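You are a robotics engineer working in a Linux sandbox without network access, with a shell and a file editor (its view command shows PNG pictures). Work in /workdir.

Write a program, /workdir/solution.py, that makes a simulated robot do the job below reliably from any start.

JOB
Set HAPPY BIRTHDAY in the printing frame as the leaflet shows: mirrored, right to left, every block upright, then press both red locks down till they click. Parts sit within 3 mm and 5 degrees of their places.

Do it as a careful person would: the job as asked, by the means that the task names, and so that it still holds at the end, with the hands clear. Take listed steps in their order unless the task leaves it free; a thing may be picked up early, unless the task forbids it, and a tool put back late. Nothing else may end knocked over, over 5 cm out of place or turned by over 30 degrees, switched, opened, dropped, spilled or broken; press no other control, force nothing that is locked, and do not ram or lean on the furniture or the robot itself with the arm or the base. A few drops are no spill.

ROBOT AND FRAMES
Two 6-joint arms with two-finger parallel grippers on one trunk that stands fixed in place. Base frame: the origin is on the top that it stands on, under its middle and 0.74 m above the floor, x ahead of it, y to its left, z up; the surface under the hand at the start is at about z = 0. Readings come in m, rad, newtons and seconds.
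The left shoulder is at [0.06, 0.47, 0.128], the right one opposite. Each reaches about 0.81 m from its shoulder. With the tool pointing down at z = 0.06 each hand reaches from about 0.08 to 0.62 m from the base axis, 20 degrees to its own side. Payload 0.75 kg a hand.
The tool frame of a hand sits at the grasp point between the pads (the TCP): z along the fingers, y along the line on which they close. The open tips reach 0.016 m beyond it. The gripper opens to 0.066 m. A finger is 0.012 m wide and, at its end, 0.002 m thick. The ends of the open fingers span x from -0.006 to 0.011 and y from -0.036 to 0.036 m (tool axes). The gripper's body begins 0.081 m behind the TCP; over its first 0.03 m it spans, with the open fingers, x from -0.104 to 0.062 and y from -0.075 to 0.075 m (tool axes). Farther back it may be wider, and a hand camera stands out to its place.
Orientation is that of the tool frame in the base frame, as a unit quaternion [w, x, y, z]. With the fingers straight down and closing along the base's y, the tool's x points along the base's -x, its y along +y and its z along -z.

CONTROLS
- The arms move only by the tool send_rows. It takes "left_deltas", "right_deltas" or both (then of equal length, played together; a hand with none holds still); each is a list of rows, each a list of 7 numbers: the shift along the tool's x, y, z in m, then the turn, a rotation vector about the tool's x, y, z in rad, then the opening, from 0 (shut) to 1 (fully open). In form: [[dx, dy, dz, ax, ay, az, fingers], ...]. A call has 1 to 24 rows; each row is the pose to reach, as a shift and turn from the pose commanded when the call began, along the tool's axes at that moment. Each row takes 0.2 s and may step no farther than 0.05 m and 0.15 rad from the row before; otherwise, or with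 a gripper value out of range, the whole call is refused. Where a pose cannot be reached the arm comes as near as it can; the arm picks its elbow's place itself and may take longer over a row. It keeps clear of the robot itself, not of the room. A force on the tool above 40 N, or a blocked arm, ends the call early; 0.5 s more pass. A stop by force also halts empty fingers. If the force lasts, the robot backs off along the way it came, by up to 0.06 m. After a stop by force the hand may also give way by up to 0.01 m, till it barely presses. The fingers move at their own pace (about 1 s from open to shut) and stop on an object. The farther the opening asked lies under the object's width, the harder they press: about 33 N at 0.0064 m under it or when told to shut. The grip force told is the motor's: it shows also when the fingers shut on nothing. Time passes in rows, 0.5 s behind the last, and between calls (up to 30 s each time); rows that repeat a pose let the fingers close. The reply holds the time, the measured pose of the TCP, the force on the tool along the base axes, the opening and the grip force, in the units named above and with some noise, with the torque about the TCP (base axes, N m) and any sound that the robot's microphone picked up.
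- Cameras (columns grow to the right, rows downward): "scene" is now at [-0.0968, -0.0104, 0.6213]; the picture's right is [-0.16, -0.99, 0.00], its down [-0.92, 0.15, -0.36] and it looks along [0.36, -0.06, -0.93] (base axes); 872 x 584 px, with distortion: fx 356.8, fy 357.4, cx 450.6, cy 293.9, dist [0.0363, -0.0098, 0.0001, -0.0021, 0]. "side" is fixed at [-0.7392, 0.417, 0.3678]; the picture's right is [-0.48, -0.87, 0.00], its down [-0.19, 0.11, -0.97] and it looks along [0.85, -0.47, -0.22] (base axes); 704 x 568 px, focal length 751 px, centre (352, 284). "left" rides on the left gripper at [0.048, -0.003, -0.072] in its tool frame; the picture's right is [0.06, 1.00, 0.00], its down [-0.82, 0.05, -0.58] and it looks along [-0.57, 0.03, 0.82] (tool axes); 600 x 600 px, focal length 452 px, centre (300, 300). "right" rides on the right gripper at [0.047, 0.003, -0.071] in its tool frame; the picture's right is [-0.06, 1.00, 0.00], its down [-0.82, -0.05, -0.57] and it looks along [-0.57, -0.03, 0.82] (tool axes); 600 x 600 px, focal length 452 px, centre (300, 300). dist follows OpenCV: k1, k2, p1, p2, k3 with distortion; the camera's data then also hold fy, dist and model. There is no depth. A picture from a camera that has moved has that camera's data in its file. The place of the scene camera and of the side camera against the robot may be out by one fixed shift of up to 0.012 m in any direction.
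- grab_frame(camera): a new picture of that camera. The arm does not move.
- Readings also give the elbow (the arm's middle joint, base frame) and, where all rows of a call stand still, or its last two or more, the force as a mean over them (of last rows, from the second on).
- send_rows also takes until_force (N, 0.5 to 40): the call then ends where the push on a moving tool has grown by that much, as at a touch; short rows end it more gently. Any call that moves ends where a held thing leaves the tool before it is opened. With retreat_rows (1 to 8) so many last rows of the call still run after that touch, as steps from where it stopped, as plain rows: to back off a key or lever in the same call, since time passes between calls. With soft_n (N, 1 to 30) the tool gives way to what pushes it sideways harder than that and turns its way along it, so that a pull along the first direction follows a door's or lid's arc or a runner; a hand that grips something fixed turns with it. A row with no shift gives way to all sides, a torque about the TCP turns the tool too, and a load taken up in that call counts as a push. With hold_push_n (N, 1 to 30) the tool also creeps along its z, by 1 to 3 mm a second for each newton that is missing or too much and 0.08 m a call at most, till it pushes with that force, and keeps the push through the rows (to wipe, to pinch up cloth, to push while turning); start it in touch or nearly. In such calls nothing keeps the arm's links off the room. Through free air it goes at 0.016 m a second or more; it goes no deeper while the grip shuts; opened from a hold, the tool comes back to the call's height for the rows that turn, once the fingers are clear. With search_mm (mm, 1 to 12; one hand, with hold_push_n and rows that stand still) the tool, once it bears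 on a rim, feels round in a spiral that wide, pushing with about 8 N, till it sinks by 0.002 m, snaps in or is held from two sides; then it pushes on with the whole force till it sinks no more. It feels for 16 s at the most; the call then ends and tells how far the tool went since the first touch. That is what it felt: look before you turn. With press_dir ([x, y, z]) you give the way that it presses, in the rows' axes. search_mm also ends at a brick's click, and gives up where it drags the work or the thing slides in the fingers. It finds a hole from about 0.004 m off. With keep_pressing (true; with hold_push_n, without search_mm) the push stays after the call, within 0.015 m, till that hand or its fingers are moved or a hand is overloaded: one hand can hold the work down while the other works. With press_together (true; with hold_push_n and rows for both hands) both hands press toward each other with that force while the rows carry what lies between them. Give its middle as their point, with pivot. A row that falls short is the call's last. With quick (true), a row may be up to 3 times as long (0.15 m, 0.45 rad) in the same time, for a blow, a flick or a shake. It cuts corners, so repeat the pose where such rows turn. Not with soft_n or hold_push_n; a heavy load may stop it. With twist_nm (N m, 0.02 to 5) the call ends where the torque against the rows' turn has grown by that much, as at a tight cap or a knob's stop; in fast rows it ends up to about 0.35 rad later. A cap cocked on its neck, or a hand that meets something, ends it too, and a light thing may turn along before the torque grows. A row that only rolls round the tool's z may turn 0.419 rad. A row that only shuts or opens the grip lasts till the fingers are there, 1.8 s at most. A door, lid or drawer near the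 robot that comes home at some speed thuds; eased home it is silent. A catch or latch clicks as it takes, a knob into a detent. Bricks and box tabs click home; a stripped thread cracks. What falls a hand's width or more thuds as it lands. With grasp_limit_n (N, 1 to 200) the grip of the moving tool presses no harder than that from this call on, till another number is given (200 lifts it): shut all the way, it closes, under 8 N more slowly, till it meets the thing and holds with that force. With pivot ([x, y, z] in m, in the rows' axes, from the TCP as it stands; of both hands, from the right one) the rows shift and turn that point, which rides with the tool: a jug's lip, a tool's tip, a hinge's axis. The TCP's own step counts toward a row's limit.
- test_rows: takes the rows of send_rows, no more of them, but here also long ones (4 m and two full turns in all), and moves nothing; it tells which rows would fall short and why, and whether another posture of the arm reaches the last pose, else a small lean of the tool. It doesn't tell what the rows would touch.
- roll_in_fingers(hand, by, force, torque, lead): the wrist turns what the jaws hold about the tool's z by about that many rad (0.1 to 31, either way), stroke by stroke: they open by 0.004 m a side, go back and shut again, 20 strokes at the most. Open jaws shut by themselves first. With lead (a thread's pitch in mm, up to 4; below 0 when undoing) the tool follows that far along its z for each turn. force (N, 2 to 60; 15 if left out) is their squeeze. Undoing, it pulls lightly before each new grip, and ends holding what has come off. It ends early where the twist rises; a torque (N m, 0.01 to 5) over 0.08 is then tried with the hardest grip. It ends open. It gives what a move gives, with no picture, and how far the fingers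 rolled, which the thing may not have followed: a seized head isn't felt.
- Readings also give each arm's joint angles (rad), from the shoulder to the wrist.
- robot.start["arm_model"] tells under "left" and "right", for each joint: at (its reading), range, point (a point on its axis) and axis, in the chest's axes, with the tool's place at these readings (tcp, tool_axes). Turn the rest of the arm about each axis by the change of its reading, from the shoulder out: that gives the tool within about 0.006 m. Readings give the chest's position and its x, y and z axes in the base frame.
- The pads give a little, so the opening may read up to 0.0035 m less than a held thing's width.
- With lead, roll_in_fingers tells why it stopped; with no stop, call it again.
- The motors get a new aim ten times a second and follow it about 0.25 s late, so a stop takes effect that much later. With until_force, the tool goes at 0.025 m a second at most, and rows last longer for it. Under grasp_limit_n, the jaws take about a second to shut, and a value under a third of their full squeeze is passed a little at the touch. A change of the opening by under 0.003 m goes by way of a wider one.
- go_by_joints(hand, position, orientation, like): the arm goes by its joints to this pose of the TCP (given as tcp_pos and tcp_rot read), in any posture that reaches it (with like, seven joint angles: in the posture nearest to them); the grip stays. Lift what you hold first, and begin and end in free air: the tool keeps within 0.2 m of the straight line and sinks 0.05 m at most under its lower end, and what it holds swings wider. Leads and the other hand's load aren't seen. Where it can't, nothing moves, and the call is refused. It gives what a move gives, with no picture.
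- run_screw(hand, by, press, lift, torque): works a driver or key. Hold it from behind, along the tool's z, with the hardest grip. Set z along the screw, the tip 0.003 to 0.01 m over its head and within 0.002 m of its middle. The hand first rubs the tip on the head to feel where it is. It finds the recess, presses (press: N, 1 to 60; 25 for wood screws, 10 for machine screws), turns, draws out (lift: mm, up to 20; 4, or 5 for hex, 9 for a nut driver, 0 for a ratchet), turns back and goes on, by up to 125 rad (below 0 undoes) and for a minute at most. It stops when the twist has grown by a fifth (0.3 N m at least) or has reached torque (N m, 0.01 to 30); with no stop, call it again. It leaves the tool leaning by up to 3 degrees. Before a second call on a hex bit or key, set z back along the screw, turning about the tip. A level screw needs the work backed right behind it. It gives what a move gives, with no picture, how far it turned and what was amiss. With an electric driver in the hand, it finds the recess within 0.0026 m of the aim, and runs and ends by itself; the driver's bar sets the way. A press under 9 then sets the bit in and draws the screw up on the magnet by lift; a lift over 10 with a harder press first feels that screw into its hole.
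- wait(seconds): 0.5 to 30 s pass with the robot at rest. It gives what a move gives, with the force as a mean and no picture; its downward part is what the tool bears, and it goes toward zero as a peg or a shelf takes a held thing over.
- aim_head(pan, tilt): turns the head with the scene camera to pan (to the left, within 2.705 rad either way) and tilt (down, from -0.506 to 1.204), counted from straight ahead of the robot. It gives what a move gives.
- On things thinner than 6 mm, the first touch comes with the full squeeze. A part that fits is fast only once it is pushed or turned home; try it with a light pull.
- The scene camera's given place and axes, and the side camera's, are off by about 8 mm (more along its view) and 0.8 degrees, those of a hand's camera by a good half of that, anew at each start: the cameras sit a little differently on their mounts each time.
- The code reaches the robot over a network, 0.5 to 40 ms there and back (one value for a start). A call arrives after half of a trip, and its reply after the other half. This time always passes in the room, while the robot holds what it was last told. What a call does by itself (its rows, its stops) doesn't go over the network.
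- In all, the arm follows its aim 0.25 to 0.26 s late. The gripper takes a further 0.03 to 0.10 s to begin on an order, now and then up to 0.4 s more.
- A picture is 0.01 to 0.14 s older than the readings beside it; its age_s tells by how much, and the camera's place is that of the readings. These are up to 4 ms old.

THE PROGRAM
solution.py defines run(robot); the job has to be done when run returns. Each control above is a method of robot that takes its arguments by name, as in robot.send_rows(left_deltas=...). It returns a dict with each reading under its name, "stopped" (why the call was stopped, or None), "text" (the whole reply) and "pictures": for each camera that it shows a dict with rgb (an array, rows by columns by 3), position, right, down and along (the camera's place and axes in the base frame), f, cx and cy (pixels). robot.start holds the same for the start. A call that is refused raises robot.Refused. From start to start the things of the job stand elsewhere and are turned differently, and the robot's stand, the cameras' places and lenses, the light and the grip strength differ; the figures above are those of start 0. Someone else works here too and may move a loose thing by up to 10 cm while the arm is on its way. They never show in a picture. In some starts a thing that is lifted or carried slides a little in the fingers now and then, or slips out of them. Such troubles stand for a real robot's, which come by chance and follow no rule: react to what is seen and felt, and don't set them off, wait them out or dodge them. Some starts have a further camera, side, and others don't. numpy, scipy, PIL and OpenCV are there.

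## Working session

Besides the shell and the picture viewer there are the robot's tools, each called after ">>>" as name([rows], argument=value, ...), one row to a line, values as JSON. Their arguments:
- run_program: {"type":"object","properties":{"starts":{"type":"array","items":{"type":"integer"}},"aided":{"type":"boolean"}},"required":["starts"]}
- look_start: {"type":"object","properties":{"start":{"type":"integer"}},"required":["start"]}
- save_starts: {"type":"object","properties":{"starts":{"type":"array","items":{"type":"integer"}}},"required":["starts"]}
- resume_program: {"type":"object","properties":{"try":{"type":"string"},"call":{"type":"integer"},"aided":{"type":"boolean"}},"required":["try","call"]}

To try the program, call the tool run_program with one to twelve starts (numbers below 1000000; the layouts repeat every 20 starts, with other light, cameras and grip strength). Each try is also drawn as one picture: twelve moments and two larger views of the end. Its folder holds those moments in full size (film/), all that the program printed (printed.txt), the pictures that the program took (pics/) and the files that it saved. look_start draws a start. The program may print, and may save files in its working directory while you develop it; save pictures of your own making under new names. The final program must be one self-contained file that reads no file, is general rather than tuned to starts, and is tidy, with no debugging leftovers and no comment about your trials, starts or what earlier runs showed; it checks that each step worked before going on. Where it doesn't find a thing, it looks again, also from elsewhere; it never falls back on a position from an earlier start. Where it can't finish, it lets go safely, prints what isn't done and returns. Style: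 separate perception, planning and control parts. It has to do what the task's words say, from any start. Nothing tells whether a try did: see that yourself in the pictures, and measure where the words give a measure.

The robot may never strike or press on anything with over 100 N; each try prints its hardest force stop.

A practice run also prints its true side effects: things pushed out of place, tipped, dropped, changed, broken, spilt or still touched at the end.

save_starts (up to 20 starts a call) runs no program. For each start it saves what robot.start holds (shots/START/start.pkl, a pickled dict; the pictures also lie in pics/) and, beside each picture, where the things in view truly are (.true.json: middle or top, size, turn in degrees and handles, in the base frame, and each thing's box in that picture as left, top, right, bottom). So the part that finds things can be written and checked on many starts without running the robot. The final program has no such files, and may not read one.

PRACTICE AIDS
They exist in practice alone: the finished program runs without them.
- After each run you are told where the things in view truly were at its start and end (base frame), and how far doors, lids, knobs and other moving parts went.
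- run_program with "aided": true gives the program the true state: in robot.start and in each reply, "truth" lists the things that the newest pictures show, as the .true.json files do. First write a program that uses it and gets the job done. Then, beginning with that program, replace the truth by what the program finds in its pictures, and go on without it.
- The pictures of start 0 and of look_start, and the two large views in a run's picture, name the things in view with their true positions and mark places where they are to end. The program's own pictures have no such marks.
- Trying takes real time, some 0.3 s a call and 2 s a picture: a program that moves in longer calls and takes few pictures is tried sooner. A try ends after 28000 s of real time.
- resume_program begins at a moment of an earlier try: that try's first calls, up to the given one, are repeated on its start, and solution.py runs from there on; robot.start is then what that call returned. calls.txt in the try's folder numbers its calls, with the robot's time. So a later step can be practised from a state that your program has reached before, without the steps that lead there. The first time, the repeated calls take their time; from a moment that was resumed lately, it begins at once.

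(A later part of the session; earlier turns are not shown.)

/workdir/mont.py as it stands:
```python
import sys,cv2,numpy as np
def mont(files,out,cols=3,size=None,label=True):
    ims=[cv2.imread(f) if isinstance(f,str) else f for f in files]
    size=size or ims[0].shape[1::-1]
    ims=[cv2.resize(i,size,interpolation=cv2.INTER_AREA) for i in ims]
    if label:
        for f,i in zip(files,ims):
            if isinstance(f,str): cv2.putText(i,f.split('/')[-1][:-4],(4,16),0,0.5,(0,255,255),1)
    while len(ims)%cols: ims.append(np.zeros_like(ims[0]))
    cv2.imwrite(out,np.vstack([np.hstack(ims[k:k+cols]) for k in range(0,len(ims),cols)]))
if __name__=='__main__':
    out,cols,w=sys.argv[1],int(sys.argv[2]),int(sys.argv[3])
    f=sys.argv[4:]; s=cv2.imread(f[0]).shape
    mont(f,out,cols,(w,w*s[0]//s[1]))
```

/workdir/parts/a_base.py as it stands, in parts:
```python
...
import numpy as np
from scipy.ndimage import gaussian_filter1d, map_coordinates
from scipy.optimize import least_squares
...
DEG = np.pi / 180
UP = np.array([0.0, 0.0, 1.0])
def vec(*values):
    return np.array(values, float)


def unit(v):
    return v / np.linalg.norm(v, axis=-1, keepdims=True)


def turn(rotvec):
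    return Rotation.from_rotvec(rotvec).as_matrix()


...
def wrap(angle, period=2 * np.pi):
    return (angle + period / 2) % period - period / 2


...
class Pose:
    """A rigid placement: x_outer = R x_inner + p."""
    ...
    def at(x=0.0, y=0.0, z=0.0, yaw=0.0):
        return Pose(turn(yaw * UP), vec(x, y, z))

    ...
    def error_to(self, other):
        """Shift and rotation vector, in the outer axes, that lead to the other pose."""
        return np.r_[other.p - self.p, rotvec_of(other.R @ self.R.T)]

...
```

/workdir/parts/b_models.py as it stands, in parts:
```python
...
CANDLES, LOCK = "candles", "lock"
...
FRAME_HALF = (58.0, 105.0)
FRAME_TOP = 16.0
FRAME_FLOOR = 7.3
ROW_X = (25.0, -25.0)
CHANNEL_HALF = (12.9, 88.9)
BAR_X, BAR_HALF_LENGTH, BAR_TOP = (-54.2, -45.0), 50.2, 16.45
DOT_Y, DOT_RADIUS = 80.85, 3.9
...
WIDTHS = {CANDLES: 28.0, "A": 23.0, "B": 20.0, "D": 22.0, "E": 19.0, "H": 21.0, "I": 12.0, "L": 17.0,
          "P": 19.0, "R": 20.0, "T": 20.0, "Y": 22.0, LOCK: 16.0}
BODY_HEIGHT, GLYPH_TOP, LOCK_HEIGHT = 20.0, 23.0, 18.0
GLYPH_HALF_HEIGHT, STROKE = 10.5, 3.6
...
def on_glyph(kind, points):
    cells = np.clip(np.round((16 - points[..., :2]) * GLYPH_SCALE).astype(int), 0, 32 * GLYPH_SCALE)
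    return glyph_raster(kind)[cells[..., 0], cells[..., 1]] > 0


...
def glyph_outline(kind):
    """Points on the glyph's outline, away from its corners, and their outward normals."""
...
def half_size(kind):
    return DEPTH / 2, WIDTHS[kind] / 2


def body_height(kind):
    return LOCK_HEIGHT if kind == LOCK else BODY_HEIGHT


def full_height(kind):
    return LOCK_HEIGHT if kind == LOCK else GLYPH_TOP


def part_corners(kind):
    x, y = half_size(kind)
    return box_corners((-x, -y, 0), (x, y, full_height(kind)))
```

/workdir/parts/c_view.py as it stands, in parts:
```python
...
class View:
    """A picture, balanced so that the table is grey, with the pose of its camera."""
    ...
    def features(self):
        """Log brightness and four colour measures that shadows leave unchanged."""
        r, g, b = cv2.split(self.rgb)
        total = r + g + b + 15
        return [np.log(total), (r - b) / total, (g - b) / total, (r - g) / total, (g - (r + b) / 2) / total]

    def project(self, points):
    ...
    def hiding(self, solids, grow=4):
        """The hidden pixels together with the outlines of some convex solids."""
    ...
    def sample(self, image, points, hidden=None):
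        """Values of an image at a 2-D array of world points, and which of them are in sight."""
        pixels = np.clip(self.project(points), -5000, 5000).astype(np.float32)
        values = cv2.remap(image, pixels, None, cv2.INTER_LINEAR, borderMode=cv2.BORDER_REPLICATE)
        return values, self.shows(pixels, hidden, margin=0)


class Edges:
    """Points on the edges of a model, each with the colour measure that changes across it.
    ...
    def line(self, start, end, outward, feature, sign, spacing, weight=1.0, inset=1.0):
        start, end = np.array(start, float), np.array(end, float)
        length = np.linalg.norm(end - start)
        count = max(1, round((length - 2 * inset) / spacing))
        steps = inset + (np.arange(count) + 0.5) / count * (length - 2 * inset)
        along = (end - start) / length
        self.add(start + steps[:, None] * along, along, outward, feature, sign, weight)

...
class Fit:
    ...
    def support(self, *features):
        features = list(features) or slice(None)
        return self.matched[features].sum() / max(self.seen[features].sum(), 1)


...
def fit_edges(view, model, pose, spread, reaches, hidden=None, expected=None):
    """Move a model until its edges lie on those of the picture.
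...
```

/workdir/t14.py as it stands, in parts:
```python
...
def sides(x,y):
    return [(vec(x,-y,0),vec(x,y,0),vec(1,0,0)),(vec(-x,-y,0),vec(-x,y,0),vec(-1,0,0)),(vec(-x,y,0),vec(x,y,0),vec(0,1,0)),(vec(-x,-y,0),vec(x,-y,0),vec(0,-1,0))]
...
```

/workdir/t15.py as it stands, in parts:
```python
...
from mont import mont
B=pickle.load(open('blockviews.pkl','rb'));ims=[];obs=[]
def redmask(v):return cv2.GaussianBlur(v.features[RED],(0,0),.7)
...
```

View /workdir/v/a.png

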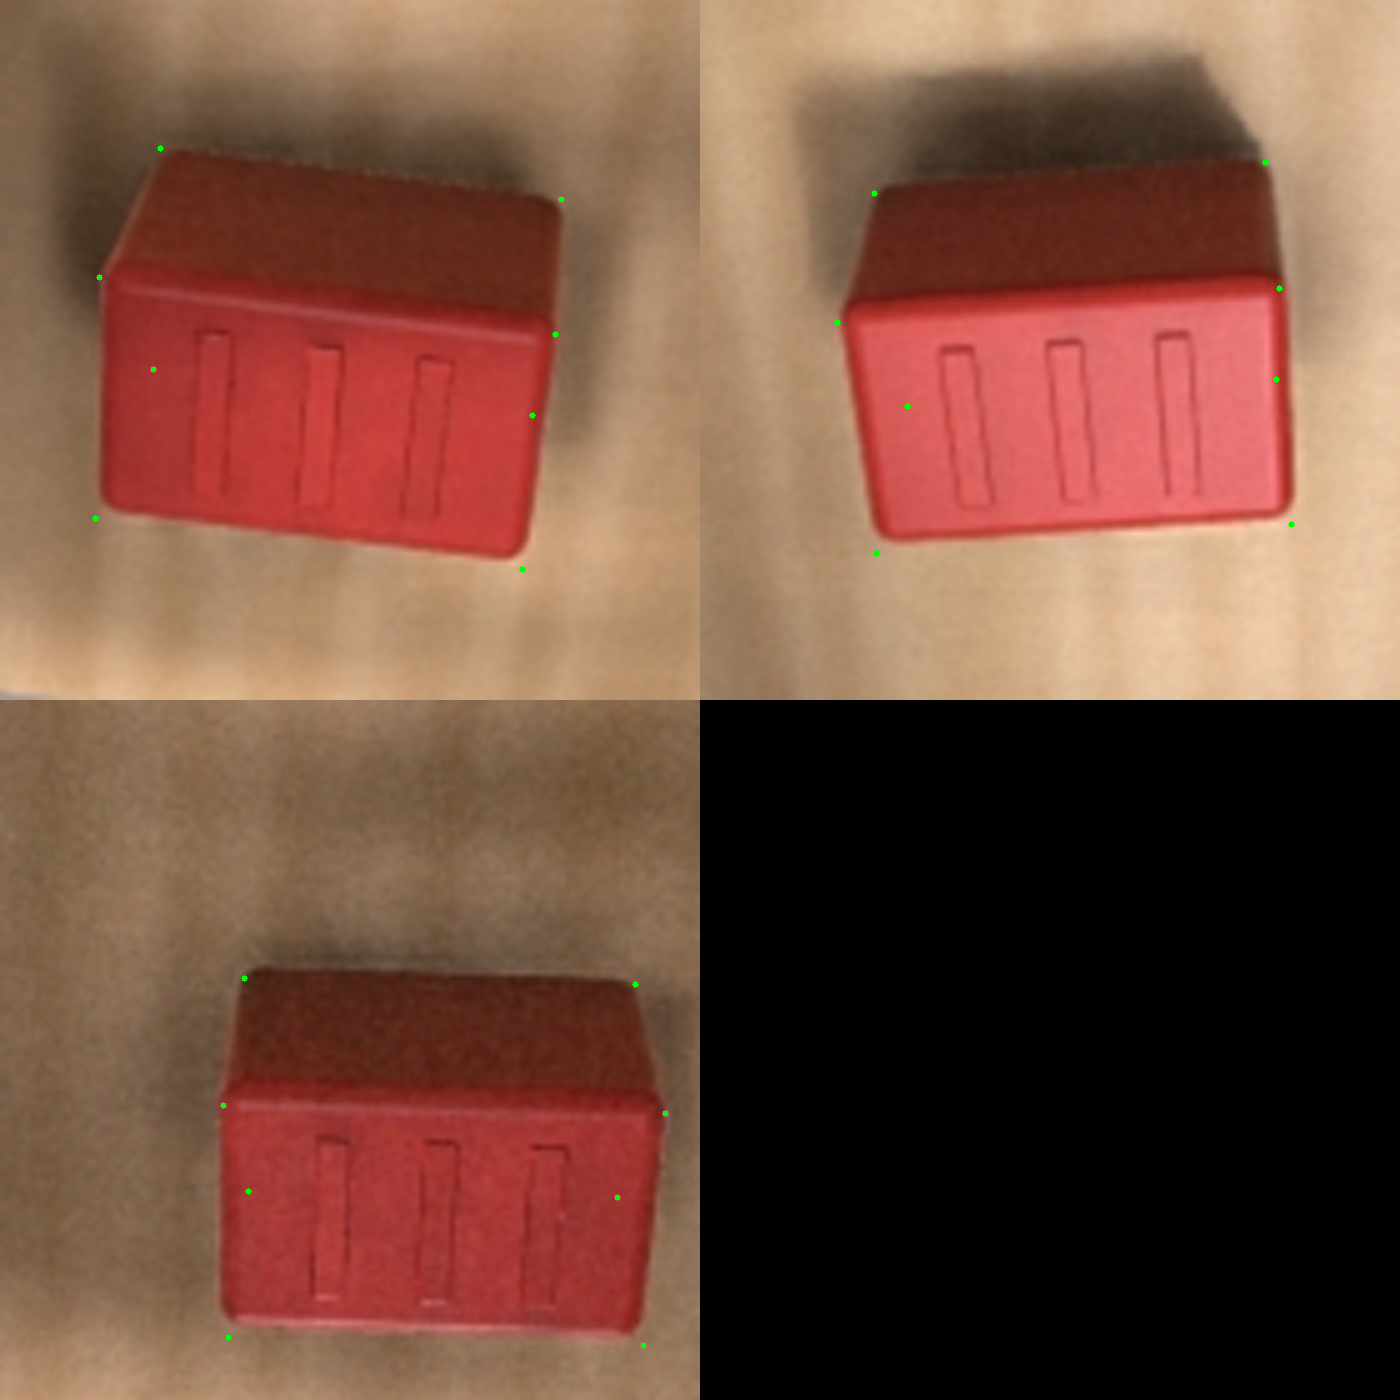

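```bash
cd /workdir; df -h . | tail -1; python3 - <<'E'
import re
s=open('parts/b_models.py').read()
s=s.replace('"T": 20.0, "Y": 22.0, LOCK: 16.0}','"T": 20.0, "Y": 22.0, LOCK: 15.5}')
s=s.replace('BODY_HEIGHT, GLYPH_TOP, LOCK_HEIGHT = 20.0, 23.0, 18.0','BODY_HEIGHT, GLYPH_TOP = 20.0, 23.0\nLOCK_HEIGHT, LOCK_ROUNDING = 19.5, 1.5')
s+='''

@dataclass(eq=False)
class Part:
    kind: str
    pose: Pose

    @property
    def corners(self):
        return self.pose(part_corners(self.kind))

    @property
    def middle(self):
        return self.pose(full_height(self.kind) / 2 * UP)


# The outline of a finger as its hand's camera sees it, in the tool's axes with y counted from the pad:
# down the outer edge, across the end and up the inner edge.
FINGER = vec((13.9, 13.7, -10.7), (8.55, 1.73, 16.4), (8.55, 0, 16.4), (-1.3, -0.1, 16.3), (-14.7, 3.6, -20.7))
PAD_END = vec(3.3, 0, 16.4)  # midway between the ends of the pads
FULL_OPENING = 66.0


def finger_outline(opening, side):
    return (FINGER + (0, opening / 2, 0)) * (1, side, 1)
'''
open('parts/b_models.py','w').write(s)
E
cat > parts/d_things.py <<'E'

# ======================================================================================================
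# Perception: fingers, frame and parts
# ======================================================================================================

WORK_AREA = ((-20.0, 330.0), (-440.0, 440.0))
MATCH_CELL, MATCH_HALF, MATCH_SHIFT = 0.8, 26, 8  # a template's cell; its half size and its shifts, in cells
MATCH_YAWS = np.arange(-180, 180, 10) * DEG


def white_of(picture):
    """The colour of the table: that of the less wood-coloured among the well lit pixels."""
    pixels = picture["rgb"][::4, ::4].reshape(-1, 3).astype(float)
    pixels = pixels[pixels.sum(1) > 0.5 * np.percentile(pixels.sum(1), 80)]
    shares = 3 * pixels / pixels.sum(1, keepdims=True)
    warmth = shares[:, 0] - shares[:, 2]
    return np.median(shares[warmth <= np.percentile(warmth, 40)], 0)


def plan_grid(x_range, y_range, z, cell):
    """Points of a level plane, laid out as a picture from above: +x up, +y to the left."""
    x, y = np.meshgrid(np.arange(x_range[1], x_range[0] - cell / 2, -cell),
                       np.arange(y_range[1], y_range[0] - cell / 2, -cell), indexing="ij")
    return np.stack([x, y, np.full_like(x, z)], -1)


def blobs(mask, grid, least_area, most_area):
    """The points of each patch of a mask over a grid of 1 mm."""
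    count, labels, stats, _ = cv2.connectedComponentsWithStats(mask.astype(np.uint8))
    return [grid[labels == k] for k in range(1, count) if least_area <= stats[k, cv2.CC_STAT_AREA] <= most_area]


def disc(radius):
    return cv2.getStructuringElement(cv2.MORPH_ELLIPSE, (2 * radius + 1, 2 * radius + 1))


# ---- fingers -----------------------------------------------------------------------------------------

def finger_solids(opening):
    """What the fingers hide from their hand's camera, as convex solids in the tool's axes."""
    solids = []
    for side in (1, -1):
        outline = finger_outline(opening, side)
        root = [outline[1] + 2.6 * (outline[0] - outline[1]), outline[3] + 1.9 * (outline[4] - outline[3])]
        solids.append(np.vstack([outline, root, root[1] + (0, 40 * side, 0)]))
    return solids


def fit_mount(picture, mount, opening):
    """Where a hand's camera really sits on the tool, by the fingers in its picture; None if unclear."""
    def model(eye, reach):
        edges = Edges()
        for side in (1, -1):
            outline = finger_outline(opening, side)
            edges.line(outline[0], outline[1], (1, 0, 0), LIGHT, 1, 1.2)
            edges.line(outline[2], outline[3], (0, -side, 0), LIGHT, 1, 0.6)
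            edges.line(outline[3], outline[4], (0, -side, 0), LIGHT, 1, 1.5)
        return edges

    fit = fit_edges(View(picture, mount), model, Pose.at(), [4] * 3 + [0.004] * 3, (60, 40, 20, 10, 5, 3, 2))
    return fit.pose.inv @ mount if fit.support() > 0.75 else None


# ---- frame -------------------------------------------------------------------------------------------

def rectangle_sides(x_range, y_range, z):
    """Start, end and outward direction of each side."""
    (x0, x1), (y0, y1) = x_range, y_range
    return [(vec(x1, y0, z), vec(x1, y1, z), vec(1, 0, 0)), (vec(x0, y0, z), vec(x0, y1, z), vec(-1, 0, 0)),
            (vec(x0, y1, z), vec(x1, y1, z), vec(0, 1, 0)), (vec(x0, y0, z), vec(x1, y0, z), vec(0, -1, 0))]


def wall_angle(eye, start, end, facing, height):
    """The angle under which a wall below an edge appears; negative if it is turned away."""
    nearest = np.clip(eye, start, end)
    return height * ((eye - nearest) @ facing) / max(eye[2] - start[2], 1) / np.linalg.norm(eye - nearest)


def frame_model(eye, reach):
    """The coloured marks first; the grey edges, which are easily mixed up, only once the fit is close."""
    edges = Edges()
    for start, end, outward in rectangle_sides(BAR_X, (-BAR_HALF_LENGTH, BAR_HALF_LENGTH), BAR_TOP):
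        edges.line(start, end, outward, YELLOW if reach > 4 else LIGHT, -1, 3 if outward[0] else 1.2, weight=2)
    around = np.array([turn(k * 30 * DEG * UP)[:, 0] for k in range(12)])
    for x in ROW_X:
        edges.add(vec(x, DOT_Y, FRAME_FLOOR) + DOT_RADIUS * around, np.cross(UP, around), around, RED, -1, 2)
    if reach > 9:
        return edges
    (x, y), (across, along) = FRAME_HALF, CHANNEL_HALF
    for start, end, outward in rectangle_sides((-x, x), (-y, y), FRAME_TOP):
        angle = wall_angle(eye, start, end, outward, FRAME_TOP)
        if not -0.002 < angle < 0.009:
            edges.line(start, end, outward, LIGHT, 0 if angle < 0 else -1, 4)
    if reach > 4:
        return edges
    wall = (CHANNEL_RIM - FRAME_FLOOR) * UP
    for x in ROW_X:
        for start, end, outward in rectangle_sides((x - across, x + across), (-along, along), CHANNEL_RIM):
            if wall_angle(eye, start, end, -outward, wall[2]) > 0.009:
                edges.line(start, end, outward, LIGHT, 1, 4 if outward[0] else 2, weight=0.5)
                edges.line(start - wall, end - wall, outward, LIGHT, -1, 4 if outward[0] else 2, weight=0.5)
    return edges


def spot_frames(view):
    """Rough poses of the frame, from patches that look like its yellow bar; the likeliest first."""
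    grid = plan_grid(*WORK_AREA, BAR_TOP, 1.0)
    yellow, in_sight = view.sample(cv2.GaussianBlur(view.features[YELLOW], (0, 0), 1), grid)
    red, _ = view.sample(view.features[RED], grid)
    found = []
    for points in blobs((yellow > 0.15) & (yellow > 1.3 * red) & in_sight, grid, 400, 2000):
        (x, y), sides, degrees = cv2.minAreaRect(points[:, :2].astype(np.float32))
        yaw = wrap((degrees + (90 if sides[0] > sides[1] else 0)) * DEG, np.pi)
        misfit = abs(max(sides) - 2 * BAR_HALF_LENGTH) / 20 + abs(min(sides) - np.ptp(BAR_X)) / 6
        if misfit < 2:
            found.append((misfit, Pose.at(x, y, 0, yaw) @ Pose.at(-np.mean(BAR_X))))
    return [pose for _, pose in sorted(found, key=lambda item: item[0])]


def fit_frame(view, guess, solids=(), rough=False):
    """The frame near a guess, behind some solids; None if the picture does not bear it out."""
    hidden = view.hiding(solids)
    spread = [8, 8, 8, 0.05, 0.05, 0.05] if rough else [3, 3, 1.5, 0.008, 0.008, 0.03]
    fit = fit_edges(view, frame_model, guess, spread, (30, 15, 8, 6, 3, 2) if rough else (14, 8, 6, 3, 2), hidden)
    return fit if fit.support() > 0.55 and fit.matched.sum() > 40 else None


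# ---- parts -------------------------------------------------------------------------------------------

def add_glyph_edges(edges, kind, eye):
    """The border between the raised glyph, its flanks included, and the wood."""
    points, normals = glyph_outline(kind)
    rays = eye - points - GLYPH_TOP * UP
    facing = ((rays * normals).sum(1) > 0)[:, None]
    sweep = rays / rays[:, 2:] * (GLYPH_TOP - BODY_HEIGHT) * np.where(facing, 1, -1)
    free = ~np.any([on_glyph(kind, points + 0.8 * normals + share * sweep) for share in np.linspace(0, 1, 4)], 0)
    behind = points + 0.5 * normals + np.where(facing, 0, sweep)
    free &= (abs(behind[:, :2]) < half_size(kind)).all(1)
    points = points + np.where(facing, BODY_HEIGHT, GLYPH_TOP) * UP
    edges.add(points[free], np.cross(UP, normals[free]), normals[free], LIGHT, 1)


def add_outline_edges(edges, kind, eye):
    """The outline of a part's body against things of another colour."""
    rounding, colour = (LOCK_ROUNDING, RED) if kind == LOCK else (0.0, WOOD)
    half = vec(*half_size(kind), body_height(kind) / 2) - rounding
    middle, axes = body_height(kind) / 2 * UP, np.eye(3)
    for (i, j, k), a, b in itertools.product(((0, 1, 2), (1, 2, 0), (2, 0, 1)), (1, -1), (1, -1)):
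        centre = middle + a * half[i] * axes[i] + b * half[j] * axes[j]
        ray = eye - centre
        if (a * ray[i] > 0) != (b * ray[j] > 0):
            outward = unit(np.cross(ray, axes[k]))
            outward *= np.sign(outward @ (centre - middle))
            centre += rounding * outward
            edges.line(centre - half[k] * axes[k], centre + half[k] * axes[k], outward, colour, -1, 1.0)


def fit_part(view, part, spread, outline=False, solids=(), reaches=(6, 3, 2)):
    """The pose of a part near where it is thought to be. Use the outline only if no wood lies behind."""
    def model(eye, reach):
        edges = Edges()
        if part.kind != LOCK:
            add_glyph_edges(edges, part.kind, eye)
        if part.kind == LOCK or outline:
            add_outline_edges(edges, part.kind, eye)
        return edges

    return fit_edges(view, model, part.pose, spread, reaches, view.hiding(solids))


@lru_cache
def glyph_templates(kind):
    """For each of the yaws tried: the glyph and the block's top face, seen from above."""
    half = MATCH_CELL * MATCH_HALF
    grid = plan_grid((-half, half), (-half, half), 0, MATCH_CELL)
    points = np.array([Pose.at(yaw=-yaw)(grid) for yaw in MATCH_YAWS])
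    return on_glyph(kind, points), (abs(points[..., :2]) < half_size(kind)).all(-1)


def match_glyph(view, spot, kinds):
    """The upright block whose glyph best matches the picture round a spot on its top, and how well."""
    half = MATCH_CELL * (MATCH_HALF + MATCH_SHIFT)
    grid = plan_grid((-half, half), (-half, half), 0, MATCH_CELL) + spot
    wood, in_sight = view.sample(cv2.GaussianBlur(view.features[WOOD], (0, 0), 0.8), grid)
    side = 2 * MATCH_HALF + 1
    windows = sliding_window_view(wood * in_sight, (side, side)).reshape(-1, side * side)
    ray = spot - view.pose.p
    sweep = ray[:2] / -ray[2] * (GLYPH_TOP - BODY_HEIGHT) / MATCH_CELL
    shifts = [np.round(share * sweep).astype(int) for share in (0, 0.5, 1)]
    best_score, best = -1, None
    for kind in kinds:
        glyphs, tops = glyph_templates(kind)
        dark = np.any([np.roll(glyphs, shift, (1, 2)) for shift in shifts], 0)
        masks = (np.roll(tops, shifts[-1], (1, 2)) | dark).reshape(len(dark), -1).astype(np.float32)
        area = masks.sum(1, keepdims=True)
        light = masks - dark.reshape(len(dark), -1)
        light = unit(light - masks * light.sum(1, keepdims=True) / area)
        variance = masks @ (windows ** 2).T - (masks @ windows.T) ** 2 / area
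        scores = light @ windows.T / np.sqrt(np.maximum(variance, 0) + 1e-4 * area)
        yaw, place = np.unravel_index(scores.argmax(), scores.shape)
        if scores.max() > best_score:
            row, column = divmod(place, 2 * MATCH_SHIFT + 1)
            foot = grid[row + MATCH_HALF, column + MATCH_HALF] - GLYPH_TOP * UP
            best_score, best = scores.max(), Part(kind, Pose.at(*foot, MATCH_YAWS[yaw]))
    return best, best_score


def glyph_spots(view, z):
    """Where narrow colourless strokes lie within wood, taken to be at the height z."""
    grid = plan_grid(*WORK_AREA, z, 1.0)
    wood, in_sight = view.sample(cv2.GaussianBlur(view.features[WOOD], (0, 0), 0.7), grid)
    filled = cv2.morphologyEx(wood * in_sight, cv2.MORPH_CLOSE, disc(5))
    strokes = np.clip((filled - wood) / np.maximum(filled, 0.1) - 0.25, 0, 0.5) * 2 * in_sight
    density = cv2.GaussianBlur(cv2.filter2D(strokes, -1, disc(12) / disc(12).sum()), (0, 0), 3)
    return list(grid[(density > 0.07) & (density == cv2.dilate(density, disc(9)))])


def red_patches(view, z):
    grid = plan_grid(*WORK_AREA, z, 1.0)
    red, in_sight = view.sample(cv2.GaussianBlur(view.features[RED], (0, 0), 0.7), grid)
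    return blobs((red > 0.22) & in_sight, grid, 180, 1200)


def match_lock(view, patch, foot_z):
    """The upright lock whose outline best covers a red patch, and how well."""
    def outline(points):
        return cv2.convexHull(view.project(points).astype(np.float32))

    seen, (x, y, _) = outline(patch), patch.mean(0)
    best_score, best = -1, None
    for yaw in np.arange(-90, 90, 5) * DEG:
        lock = Part(LOCK, Pose.at(x, y, foot_z, yaw))
        drawn = outline(lock.corners)
        shared = cv2.intersectConvexConvex(seen, drawn)[0]
        score = shared / (cv2.contourArea(seen) + cv2.contourArea(drawn) - shared)
        if score > best_score:
            best_score, best = score, lock
    return best, best_score
E
sed -i 's/^from scipy.ndimage import/from numpy.lib.stride_tricks import sliding_window_view\nfrom scipy.ndimage import/' parts/a_base.py
sed -i 's/^FRAME_FLOOR = 7.3/FRAME_FLOOR, CHANNEL_RIM = 7.4, 15.5/' parts/b_models.py
cat > dev.py <<'E'
import pickle,glob,json,time,sys,os
for f in sorted(glob.glob('/workdir/parts/[a-y]_*.py')):exec(compile(open(f).read(),f,'exec'))
np.set_printoptions(precision=2,suppress=True,linewidth=200)
from mont import mont
def bgr(v,g=1.):return np.clip(v.rgb[...,::-1]*g,0,255).astype(np.uint8).copy()
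def dots(im,v,P,c=(0,255,0),r=1):
    for p in v.project(P):cv2.circle(im,tuple(np.round(np.clip(p,-9999,9999)*16).astype(int)),int(16*r),c,-1,cv2.LINE_AA,4)
E
cat > t16.py <<'E'
exec(open('dev.py').read())
def mount(s): return Pose(Rotation.from_euler('ZYZ',[180-3.43*s,35.08,-90],degrees=True).as_matrix(),vec(47.5,-3*s,-71.2))
for i in range(20):
    d=pickle.load(open(f'shots/{i}/start.pkl','rb'));o=''
    for side,s in(('left',1),('right',-1)):
        m=fit_mount(d['pictures'][side],mount(s),66);o+=f"{None if m is None else mount(s).error_to(m)[:3]} {white_of(d['pictures'][side])} "
    p=d['pictures']['scene'];v=View(p,white=white_of(p));F=spot_frames(v);T=json.load(open(f'shots/{i}/pics/000_scene.true.json'))['things']
    sp=glyph_spots(v,31);tb=np.array([t['centre'][:2] for t in T if 'block' in t['name']])*1000;D=np.linalg.norm(np.array(sp)[:,None,:2]-tb,axis=2)
    print(i,o,[np.r_[f.p[:2]-np.array(T[0]['centre'][:2])*1000,f.yaw/DEG-90-T[0]['yaw']] for f in F],len(sp),len(tb),(D.min(0)<25).sum(),len(red_patches(v,18)))
E
python3 t16.py
```

```text
/dev/vda        252G  2.2G   80G   3% /
0 [3.13 4.23 2.52] [1.03 1.01 0.96] [4.44 1.19 0.45] [1.01 1.02 0.97]  [array([-1.08,  1.53, -0.12])] 2 15 0 2
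1 [-1.55  3.71  1.56] [0.96 1.01 1.04] [-2.23  2.29 -3.53] [0.96 1.02 1.02]  [array([ 3.4 , -3.69, -0.4 ])] 2 15 2 2Traceback (most recent call last):
  File "/workdir/t16.py", line 8, in <module>
    sp=glyph_spots(v,31);tb=np.array([t['centre'][:2] for t in T if 'block' in t['name']])*1000;D=np.linalg.norm(np.array(sp)[:,None,:2]-tb,axis=2)
                                                                                                                 ~~~~~~~~~~~~^^^^^^^^^^^
IndexError: too many indices for array: array is 1-dimensional, but 2 were indexed
```

```bash
cd /workdir; cat > t16.py <<'E'
exec(open('dev.py').read())
def mount(s): return Pose(Rotation.from_euler('ZYZ',[180-3.43*s,35.08,-90],degrees=True).as_matrix(),vec(47.5,-3*s,-71.2))
ims=[]
for i in range(20):
    d=pickle.load(open(f'shots/{i}/start.pkl','rb'));o=''
    for side,s in(('left',1),('right',-1)):
        m=fit_mount(d['pictures'][side],mount(s),66);o+=f"{None if m is None else mount(s).error_to(m)[:3].round(1)} {white_of(d['pictures'][side])} "
    p=d['pictures']['scene'];v=View(p,white=white_of(p));F=spot_frames(v);T=json.load(open(f'shots/{i}/pics/000_scene.true.json'))['things']
    print(i,o,white_of(p),[np.r_[f.p[:2]-np.array(T[0]['centre'][:2])*1000,f.yaw/DEG-90-T[0]['yaw']].round() for f in F],len(red_patches(v,18)))
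    g=plan_grid(*WORK_AREA,10,2.);im=np.clip(v.sample(v.rgb,g)[0][...,::-1],0,255).astype(np.uint8).copy();w=v.sample(cv2.GaussianBlur(v.features[WOOD],(0,0),1),g)[0]
    cv2.drawContours(im,cv2.findContours((w>.07).astype(np.uint8),cv2.RETR_LIST,cv2.CHAIN_APPROX_NONE)[0],-1,(255,0,255));ims.append(im)
mont(ims,'v/a.png',4)
E
python3 t16.py
```

```text
0 [3.1 4.2 2.5] [1.03 1.01 0.96] [4.4 1.2 0.5] [1.01 1.02 0.97]  [0.89 1.03 1.08] [array([-1.,  2., -0.])] 2
1 [-1.6  3.7  1.6] [0.96 1.01 1.04] [-2.2  2.3 -3.5] [0.96 1.02 1.02]  [0.95 1.02 1.03] [array([ 3., -4., -0.])] 2
2 [-2.4 -2.8  0.9] [0.97 1.03 1.01] [ 1.9  2.1 -1.3] [0.98 1.03 0.99]  [0.99 1.03 0.98] [array([-12.,   8.,   1.])] 2
3 [-4.1 -5.3 -1.7] [1.   1.02 0.98] [ 6.   3.5 -1.6] [0.97 1.03 1.  ]  [0.99 1.03 0.99] [array([ 1., -3.,  1.])] 2
4 [-5.1 -1.4 -2.4] [0.94 1.02 1.03] [ 8.9 -3.9 -3.7] [0.96 1.02 1.02]  [0.97 1.03 1.  ] [array([12.,  5., -0.])] 2
5 [-1.3  1.7 -0.2] [1.   1.   0.99] [ 0.4  4.5 -2.4] [0.98 1.02 1.  ]  [0.98 1.01 1.01] [array([ 0., -2.,  1.])] 2
6 [-1.7  7.3  0.3] [1.   1.03 0.97] [ 1.9  5.2 -2.3] [1.   1.03 0.97]  [1.   1.03 0.97] [array([-2.,  6., -1.])] 2
7 [ 3.2 -1.2 -0.8] [0.9  1.03 1.07] [1.2 3.9 0.7] [1.01 1.01 0.98]  [0.99 1.01 1.  ] [array([21., 15.,  2.])] 2
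8 [ 1.3 -1.  -7.7] [1.04 1.01 0.95] [ 1.7 -1.1  9.4] [1.01 1.   0.99]  [1.01 1.01 0.98] [array([13.,  5., -0.])] 2
9 [-4.1 -5.8  4.4] [1.   1.01 0.99] [-12.1  -1.   13.4] [1.04 1.05 0.91]  [1.04 1.03 0.93] [array([-6., -2., -0.])] 2
10 [-0.5  2.9  4.5] [0.95 1.01 1.04] [ 3.8 -2.5  1.2] [0.97 1.01 1.02]  [0.92 1.01 1.07] [array([16., -7., -0.])] 2
11 [-1.  -3.2 -8.4] [1.01 1.03 0.96] [ 4.2 -1.2 -7.5] [1.02 1.04 0.94]  [1.05 1.06 0.89] [array([12., -6.,  0.])] 2
12 [-6.6 -4.   4.1] [1.02 1.01 0.97] [-8.4  2.2  2.3] [1.   1.02 0.98]  [1.   1.02 0.98] [array([ 4., -6.,  0.])] 2
13 [ 4.2  2.4 -1.5] [1.05 1.03 0.92] [-1.2 -2.4  2.5] [1.05 1.04 0.91]  [1.12 1.01 0.86] [array([-6.,  0., -1.])] 2
14 [-0.9 -0.4 -1.4] [1.04 1.01 0.94] [ 1.9 -2.6  3.3] [1.   1.03 0.97]  [1.02 1.02 0.97] [array([10., -3.,  1.])] 2
15 [ 0.7 -4.  -4.6] [1.04 1.   0.96] [-0.3 -0.4  2.2] [1.04 1.01 0.95]  [1.   1.01 0.99] [array([-1., -0.,  1.])] 2
16 [ 1.5 -1.2 -2.4] [0.97 1.02 1.01] [0.8 1.9 2.5] [0.97 1.02 1.01]  [1.   1.02 0.98] [array([13., -5.,  1.])] 2
17 [-2.9  1.9 -4.4] [0.98 1.01 1.01] [-1.8 -1.2  0. ] [0.94 1.01 1.06]  [0.97 1.   1.03] [array([9., 0., 0.])] 2
18 [-4.9 -4.2  5.5] [1.05 1.01 0.94] [ 5.6  2.7 -0.5] [1.02 1.01 0.97]  [1.02 1.02 0.97] [array([15.,  1., -0.])] 2
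19 [ 0.5 -0.6  4.6] [1.03 1.02 0.95] [ 6.9  4.6 -4.1] [1.04 1.01 0.95]  [0.99 1.02 0.99] [array([16., -4.,  1.])] 2
```

View /workdir/v/a.png

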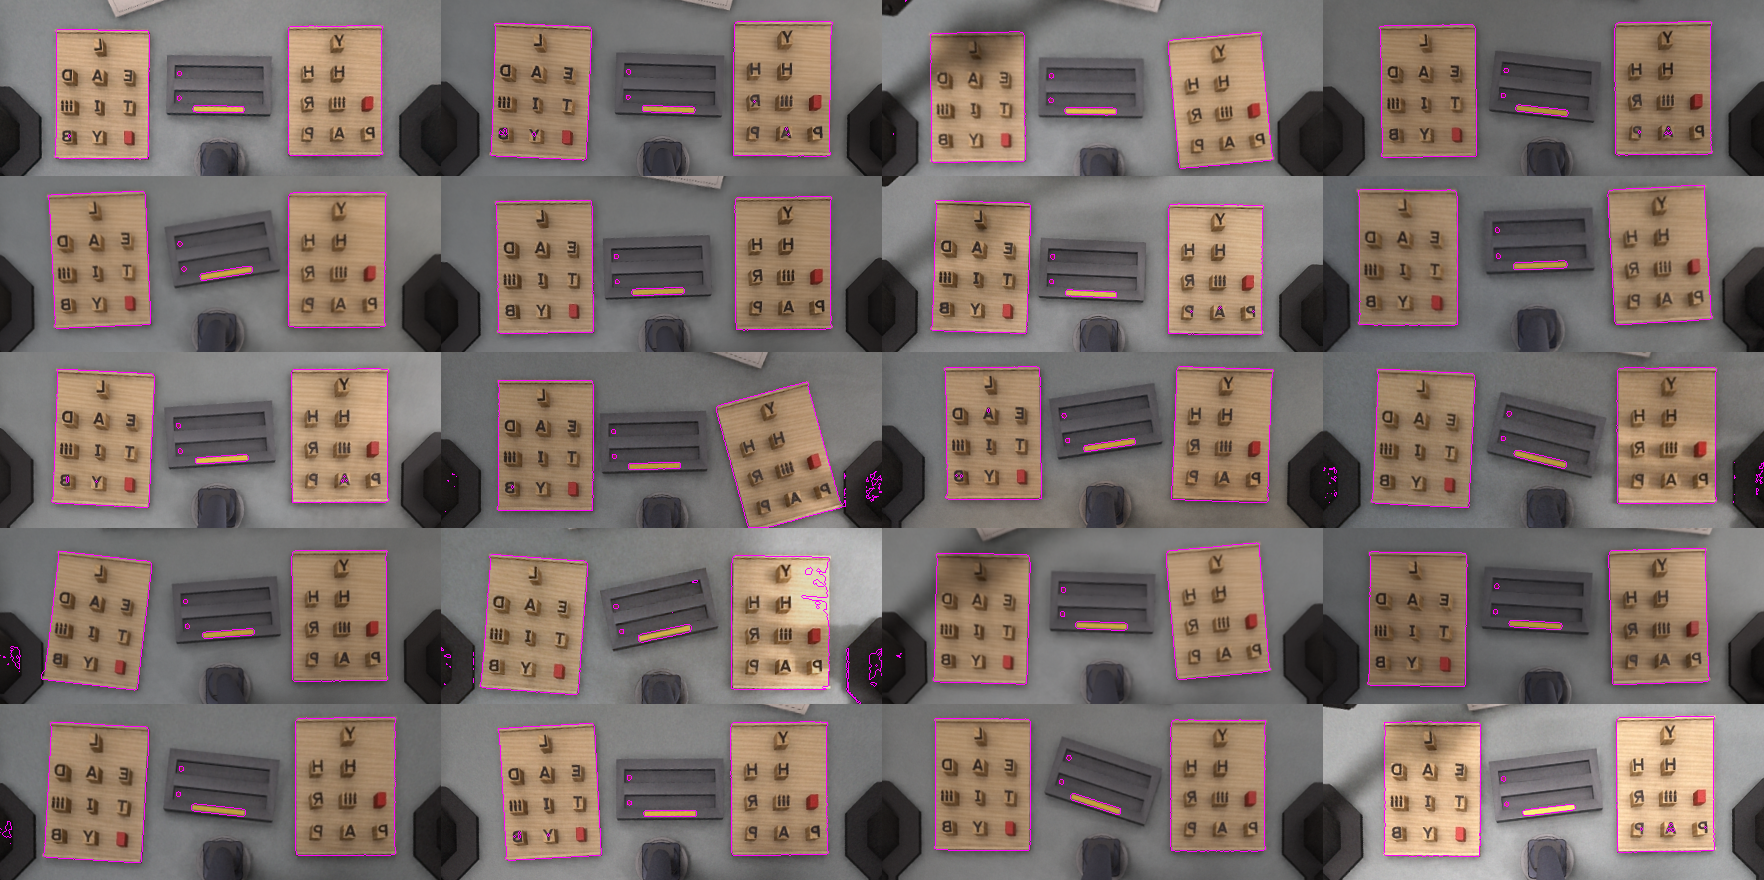

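```bash
cd /workdir; cat > t17.py <<'E'
exec(open('dev.py').read())
B=pickle.load(open('blockviews.pkl','rb'));K=list(STROKES);ims=[]
for b in B:
    if b['tag'] not in('tray','letter t block','letter r block'):continue
    v=View(b['pic'],b['cam'],b['wh']);v.hidden=b['mask'];t0=time.time();im=bgr(v);o=[]
    for s in glyph_spots(v,30):
        d=unit(s-v.pose.p)
        if d[2]>-.62:continue
        p,sc=match_glyph(v,s+UP,K);p2,sc2=match_glyph(v,s+UP,[k for k in K if k!=p.kind])
        f=fit_part(v,p,[1.5,1.5,1.5,.005,.005,.1])
        t=min([t for t in b['truth'] if 'block' in t['name']],key=lambda t:np.linalg.norm(np.array(t['centre'][:2])*1000-p.pose.p[:2]))
        e=f.pose.p-[*(np.array(t['centre'][:2])*1000),8]
        o.append(f"{p.kind[:2]} {sc:.2f}/{p2.kind[:2]} {sc2:.2f} s{f.support():.2f} {e.round(1)} {wrap(f.pose.yaw/DEG-90-t['yaw'],180):.0f}")
        u=v.project(s).astype(int);cv2.putText(im,f'{p.kind[:2]} {sc:.2f}',tuple(u+[-20,-25]),0,.5,(0,255,0),2)
    for r in red_patches(v,18):
        p,sc=match_lock(v,r,8);f=fit_part(v,p,[1.5,1.5,1.5,.005,.005,.1]);o.append(f'lock {sc:.2f} s{f.support():.2f} {f.pose.p} {f.pose.yaw/DEG:.1f} {p.pose.yaw/DEG:.0f}');dots(im,v,f.pose(part_corners(LOCK)))
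    print(b['run'],b['side'],b['tag'],'%.1fs'%(time.time()-t0));print('   '+'\n   '.join(' | '.join(o[i:i+3]) for i in range(0,len(o),3)));ims.append(im)
mont(ims,'v/a.png',4,(450,450))
E
python3 t17.py
```

```text
003_start0 left tray 1.3s
   D 0.83/I 0.66 s0.97 [-0.7 -0.1  2. ] 0 | A 0.79/P 0.63 s1.00 [-1.2 -0.3  0.4] -0 | E 0.72/L 0.62 s1.00 [59.2 -2.5 -0.5] 1
   T 0.65/L 0.63 s1.00 [-0.9 -1.6 -0.5] -0 | ca 0.84/E 0.63 s1.00 [-0.1 -0.7  0.7] 1 | I 0.74/L 0.69 s1.00 [-1.2 -0.9 -0.1] -0
   L 0.73/Y 0.63 s0.69 [ 7.9 -4.8 -0.4] -59 | B 0.77/P 0.64 s1.00 [-0.  -1.   0.6] -0 | lock 0.54 s0.40 [ 58.46 177.4    9.2 ] 61.5 60
003_start0 left letter t block 0.4s
   L 0.73/P 0.59 s0.74 [ 2.4 -8.6  0.4] 20 | T 0.80/L 0.68 s0.96 [-0.  -0.6 -0.4] -0 | lock 0.72 s0.27 [ 52.08 181.72   7.53] 18.2 20
003_start0 right tray 0.9s
   H 0.74/P 0.65 s0.95 [-0.4 -0.1 -0.7] -1 | H 0.80/P 0.62 s0.79 [-0.9 -0.8 -0.4] -1 | R 0.72/P 0.68 s1.00 [-0.5 -0.1 -0.6] 0
   ca 0.79/E 0.57 s1.00 [-0.9 -0.5  0.4] -0 | P 0.85/R 0.69 s1.00 [-1.  -0.3  0.6] 0 | lock 0.78 s0.61 [ 118.73 -295.26    7.92] -1.0 -5
   lock 0.77 s0.96 [ 55.27 179.68   8.97] 4.5 10
003_start0 right letter r block 0.6s
   R 0.76/P 0.64 s0.97 [-1.1 -1.5  0.6] -1 | L 0.68/I 0.66 s0.39 [-1.8 12.5  0.4] -0 | L 0.60/P 0.57 s0.20 [-9.6 -1.1 -0.4] 2
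003_start3 left tray 1.1s
   D 0.84/B 0.62 s1.00 [-0.8  0.4  1.9] -0 | A 0.80/P 0.65 s1.00 [-0.4  0.5  0.4] 0 | E 0.73/P 0.62 s1.00 [59.7 -0.3 -0.3] 1
   T 0.71/L 0.65 s1.00 [-0.1 -0.4 -0.7] 1 | ca 0.84/E 0.61 s1.00 [-0.   0.2  0.6] 0 | L 0.62/T 0.61 s0.41 [-8.7  5.3  0.4] -1
   B 0.81/D 0.60 s0.99 [0.3 0.1 1.1] -0 | lock 0.77 s0.61 [ 60.22 175.23   7.63] -14.0 -20
003_start3 left letter t block 0.4s
   L 0.66/Y 0.60 s0.81 [ 0.  -5.4 -0.1] 0
003_start3 right tray 1.1s
   L 0.61/P 0.61 s0.39 [ 2.1 -5.  -0.2] -12 | H 0.72/Y 0.66 s0.89 [ 2.6  0.5 -0.5] 0 | H 0.67/A 0.63 s0.77 [ 3.2  0.3 -0.6] 0
   R 0.71/P 0.66 s0.99 [ 2.6 -0.1 -0.7] 1 | ca 0.75/P 0.53 s1.00 [ 3.3 -0.4  0.4] 1 | P 0.82/R 0.68 s0.99 [ 4.2 -1.4  1.2] 1
   L 0.64/P 0.57 s0.49 [ 4.7 -9.2 -0.8] 21 | lock 0.84 s0.89 [ 123.65 -295.24    7.47] 0.7 0
003_start3 right letter r block 0.5s
   T 0.67/L 0.60 s0.45 [ 3.  -5.8 -0.2] -9 | R 0.80/P 0.69 s0.99 [ 2.3 -0.9  1.4] 1 | L 0.58/P 0.57 s0.33 [-4.4 -1.1 -0.7] 2
```

View /workdir/v/a.png

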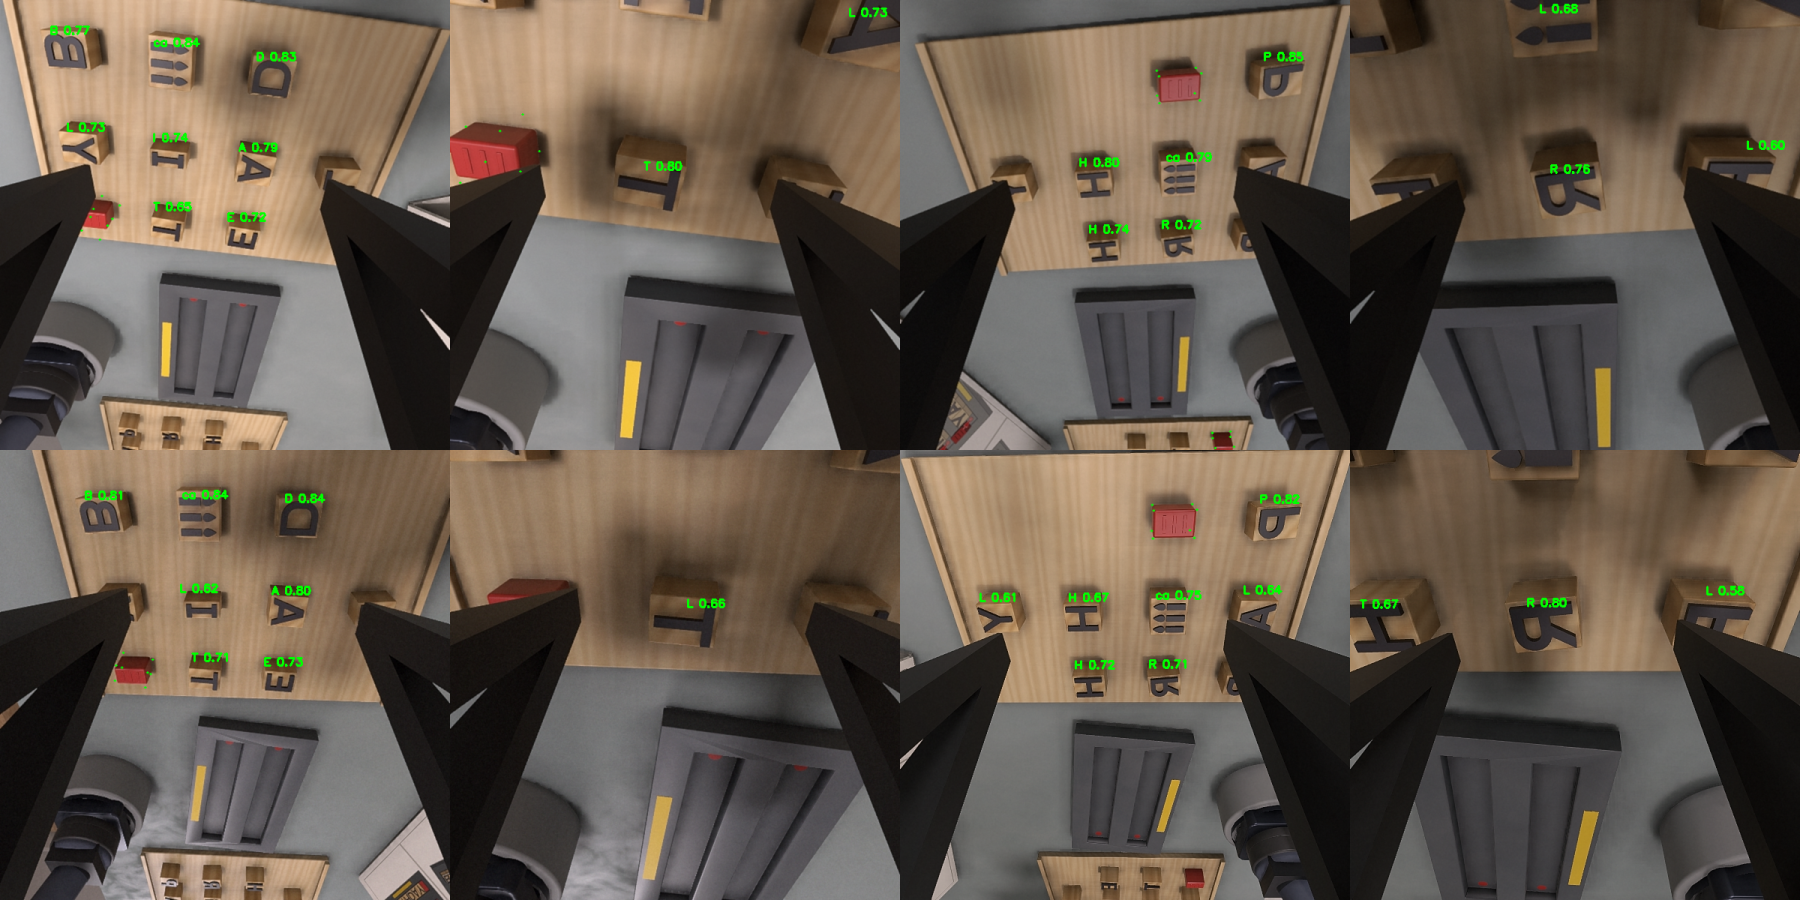

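```bash
cd /workdir; cat > t18.py <<'E'
exec(open('dev.py').read())
B=pickle.load(open('blockviews.pkl','rb'));K=list(STROKES);rows=[[],[],[]]
for b in B:
    if (b['run'][-1],b['side'],b['tag']) not in(('3','left','tray'),('3','left','letter t block'),('3','right','letter r block'),('3','right','tray')):continue
    v=View(b['pic'],b['cam'],b['wh']);v.hidden=b['mask']
    for s in glyph_spots(v,30)[:5 if b['tag']=='tray' else 2][-4:]:
        if unit(s-v.pose.p)[2]>-.62:continue
        g=plan_grid((-24,24),(-24,24),1,.25)+s
        rows[0].append(np.clip(v.sample(v.rgb,g)[0][...,::-1]*1.3,0,255).astype(np.uint8))
        rows[1].append(cv2.cvtColor(np.clip(v.sample(v.features[WOOD],g)[0]*700+40,0,255).astype(np.uint8),cv2.COLOR_GRAY2BGR))
        d=v.rgb[...,0]-v.rgb[...,2];rows[2].append(cv2.cvtColor(np.clip(v.sample(d,g)[0]*2.5+40,0,255).astype(np.uint8),cv2.COLOR_GRAY2BGR))
mont(sum(rows,[]),'v/a.png',len(rows[0]))
E
python3 t18.py
```

```text
(no output)
```

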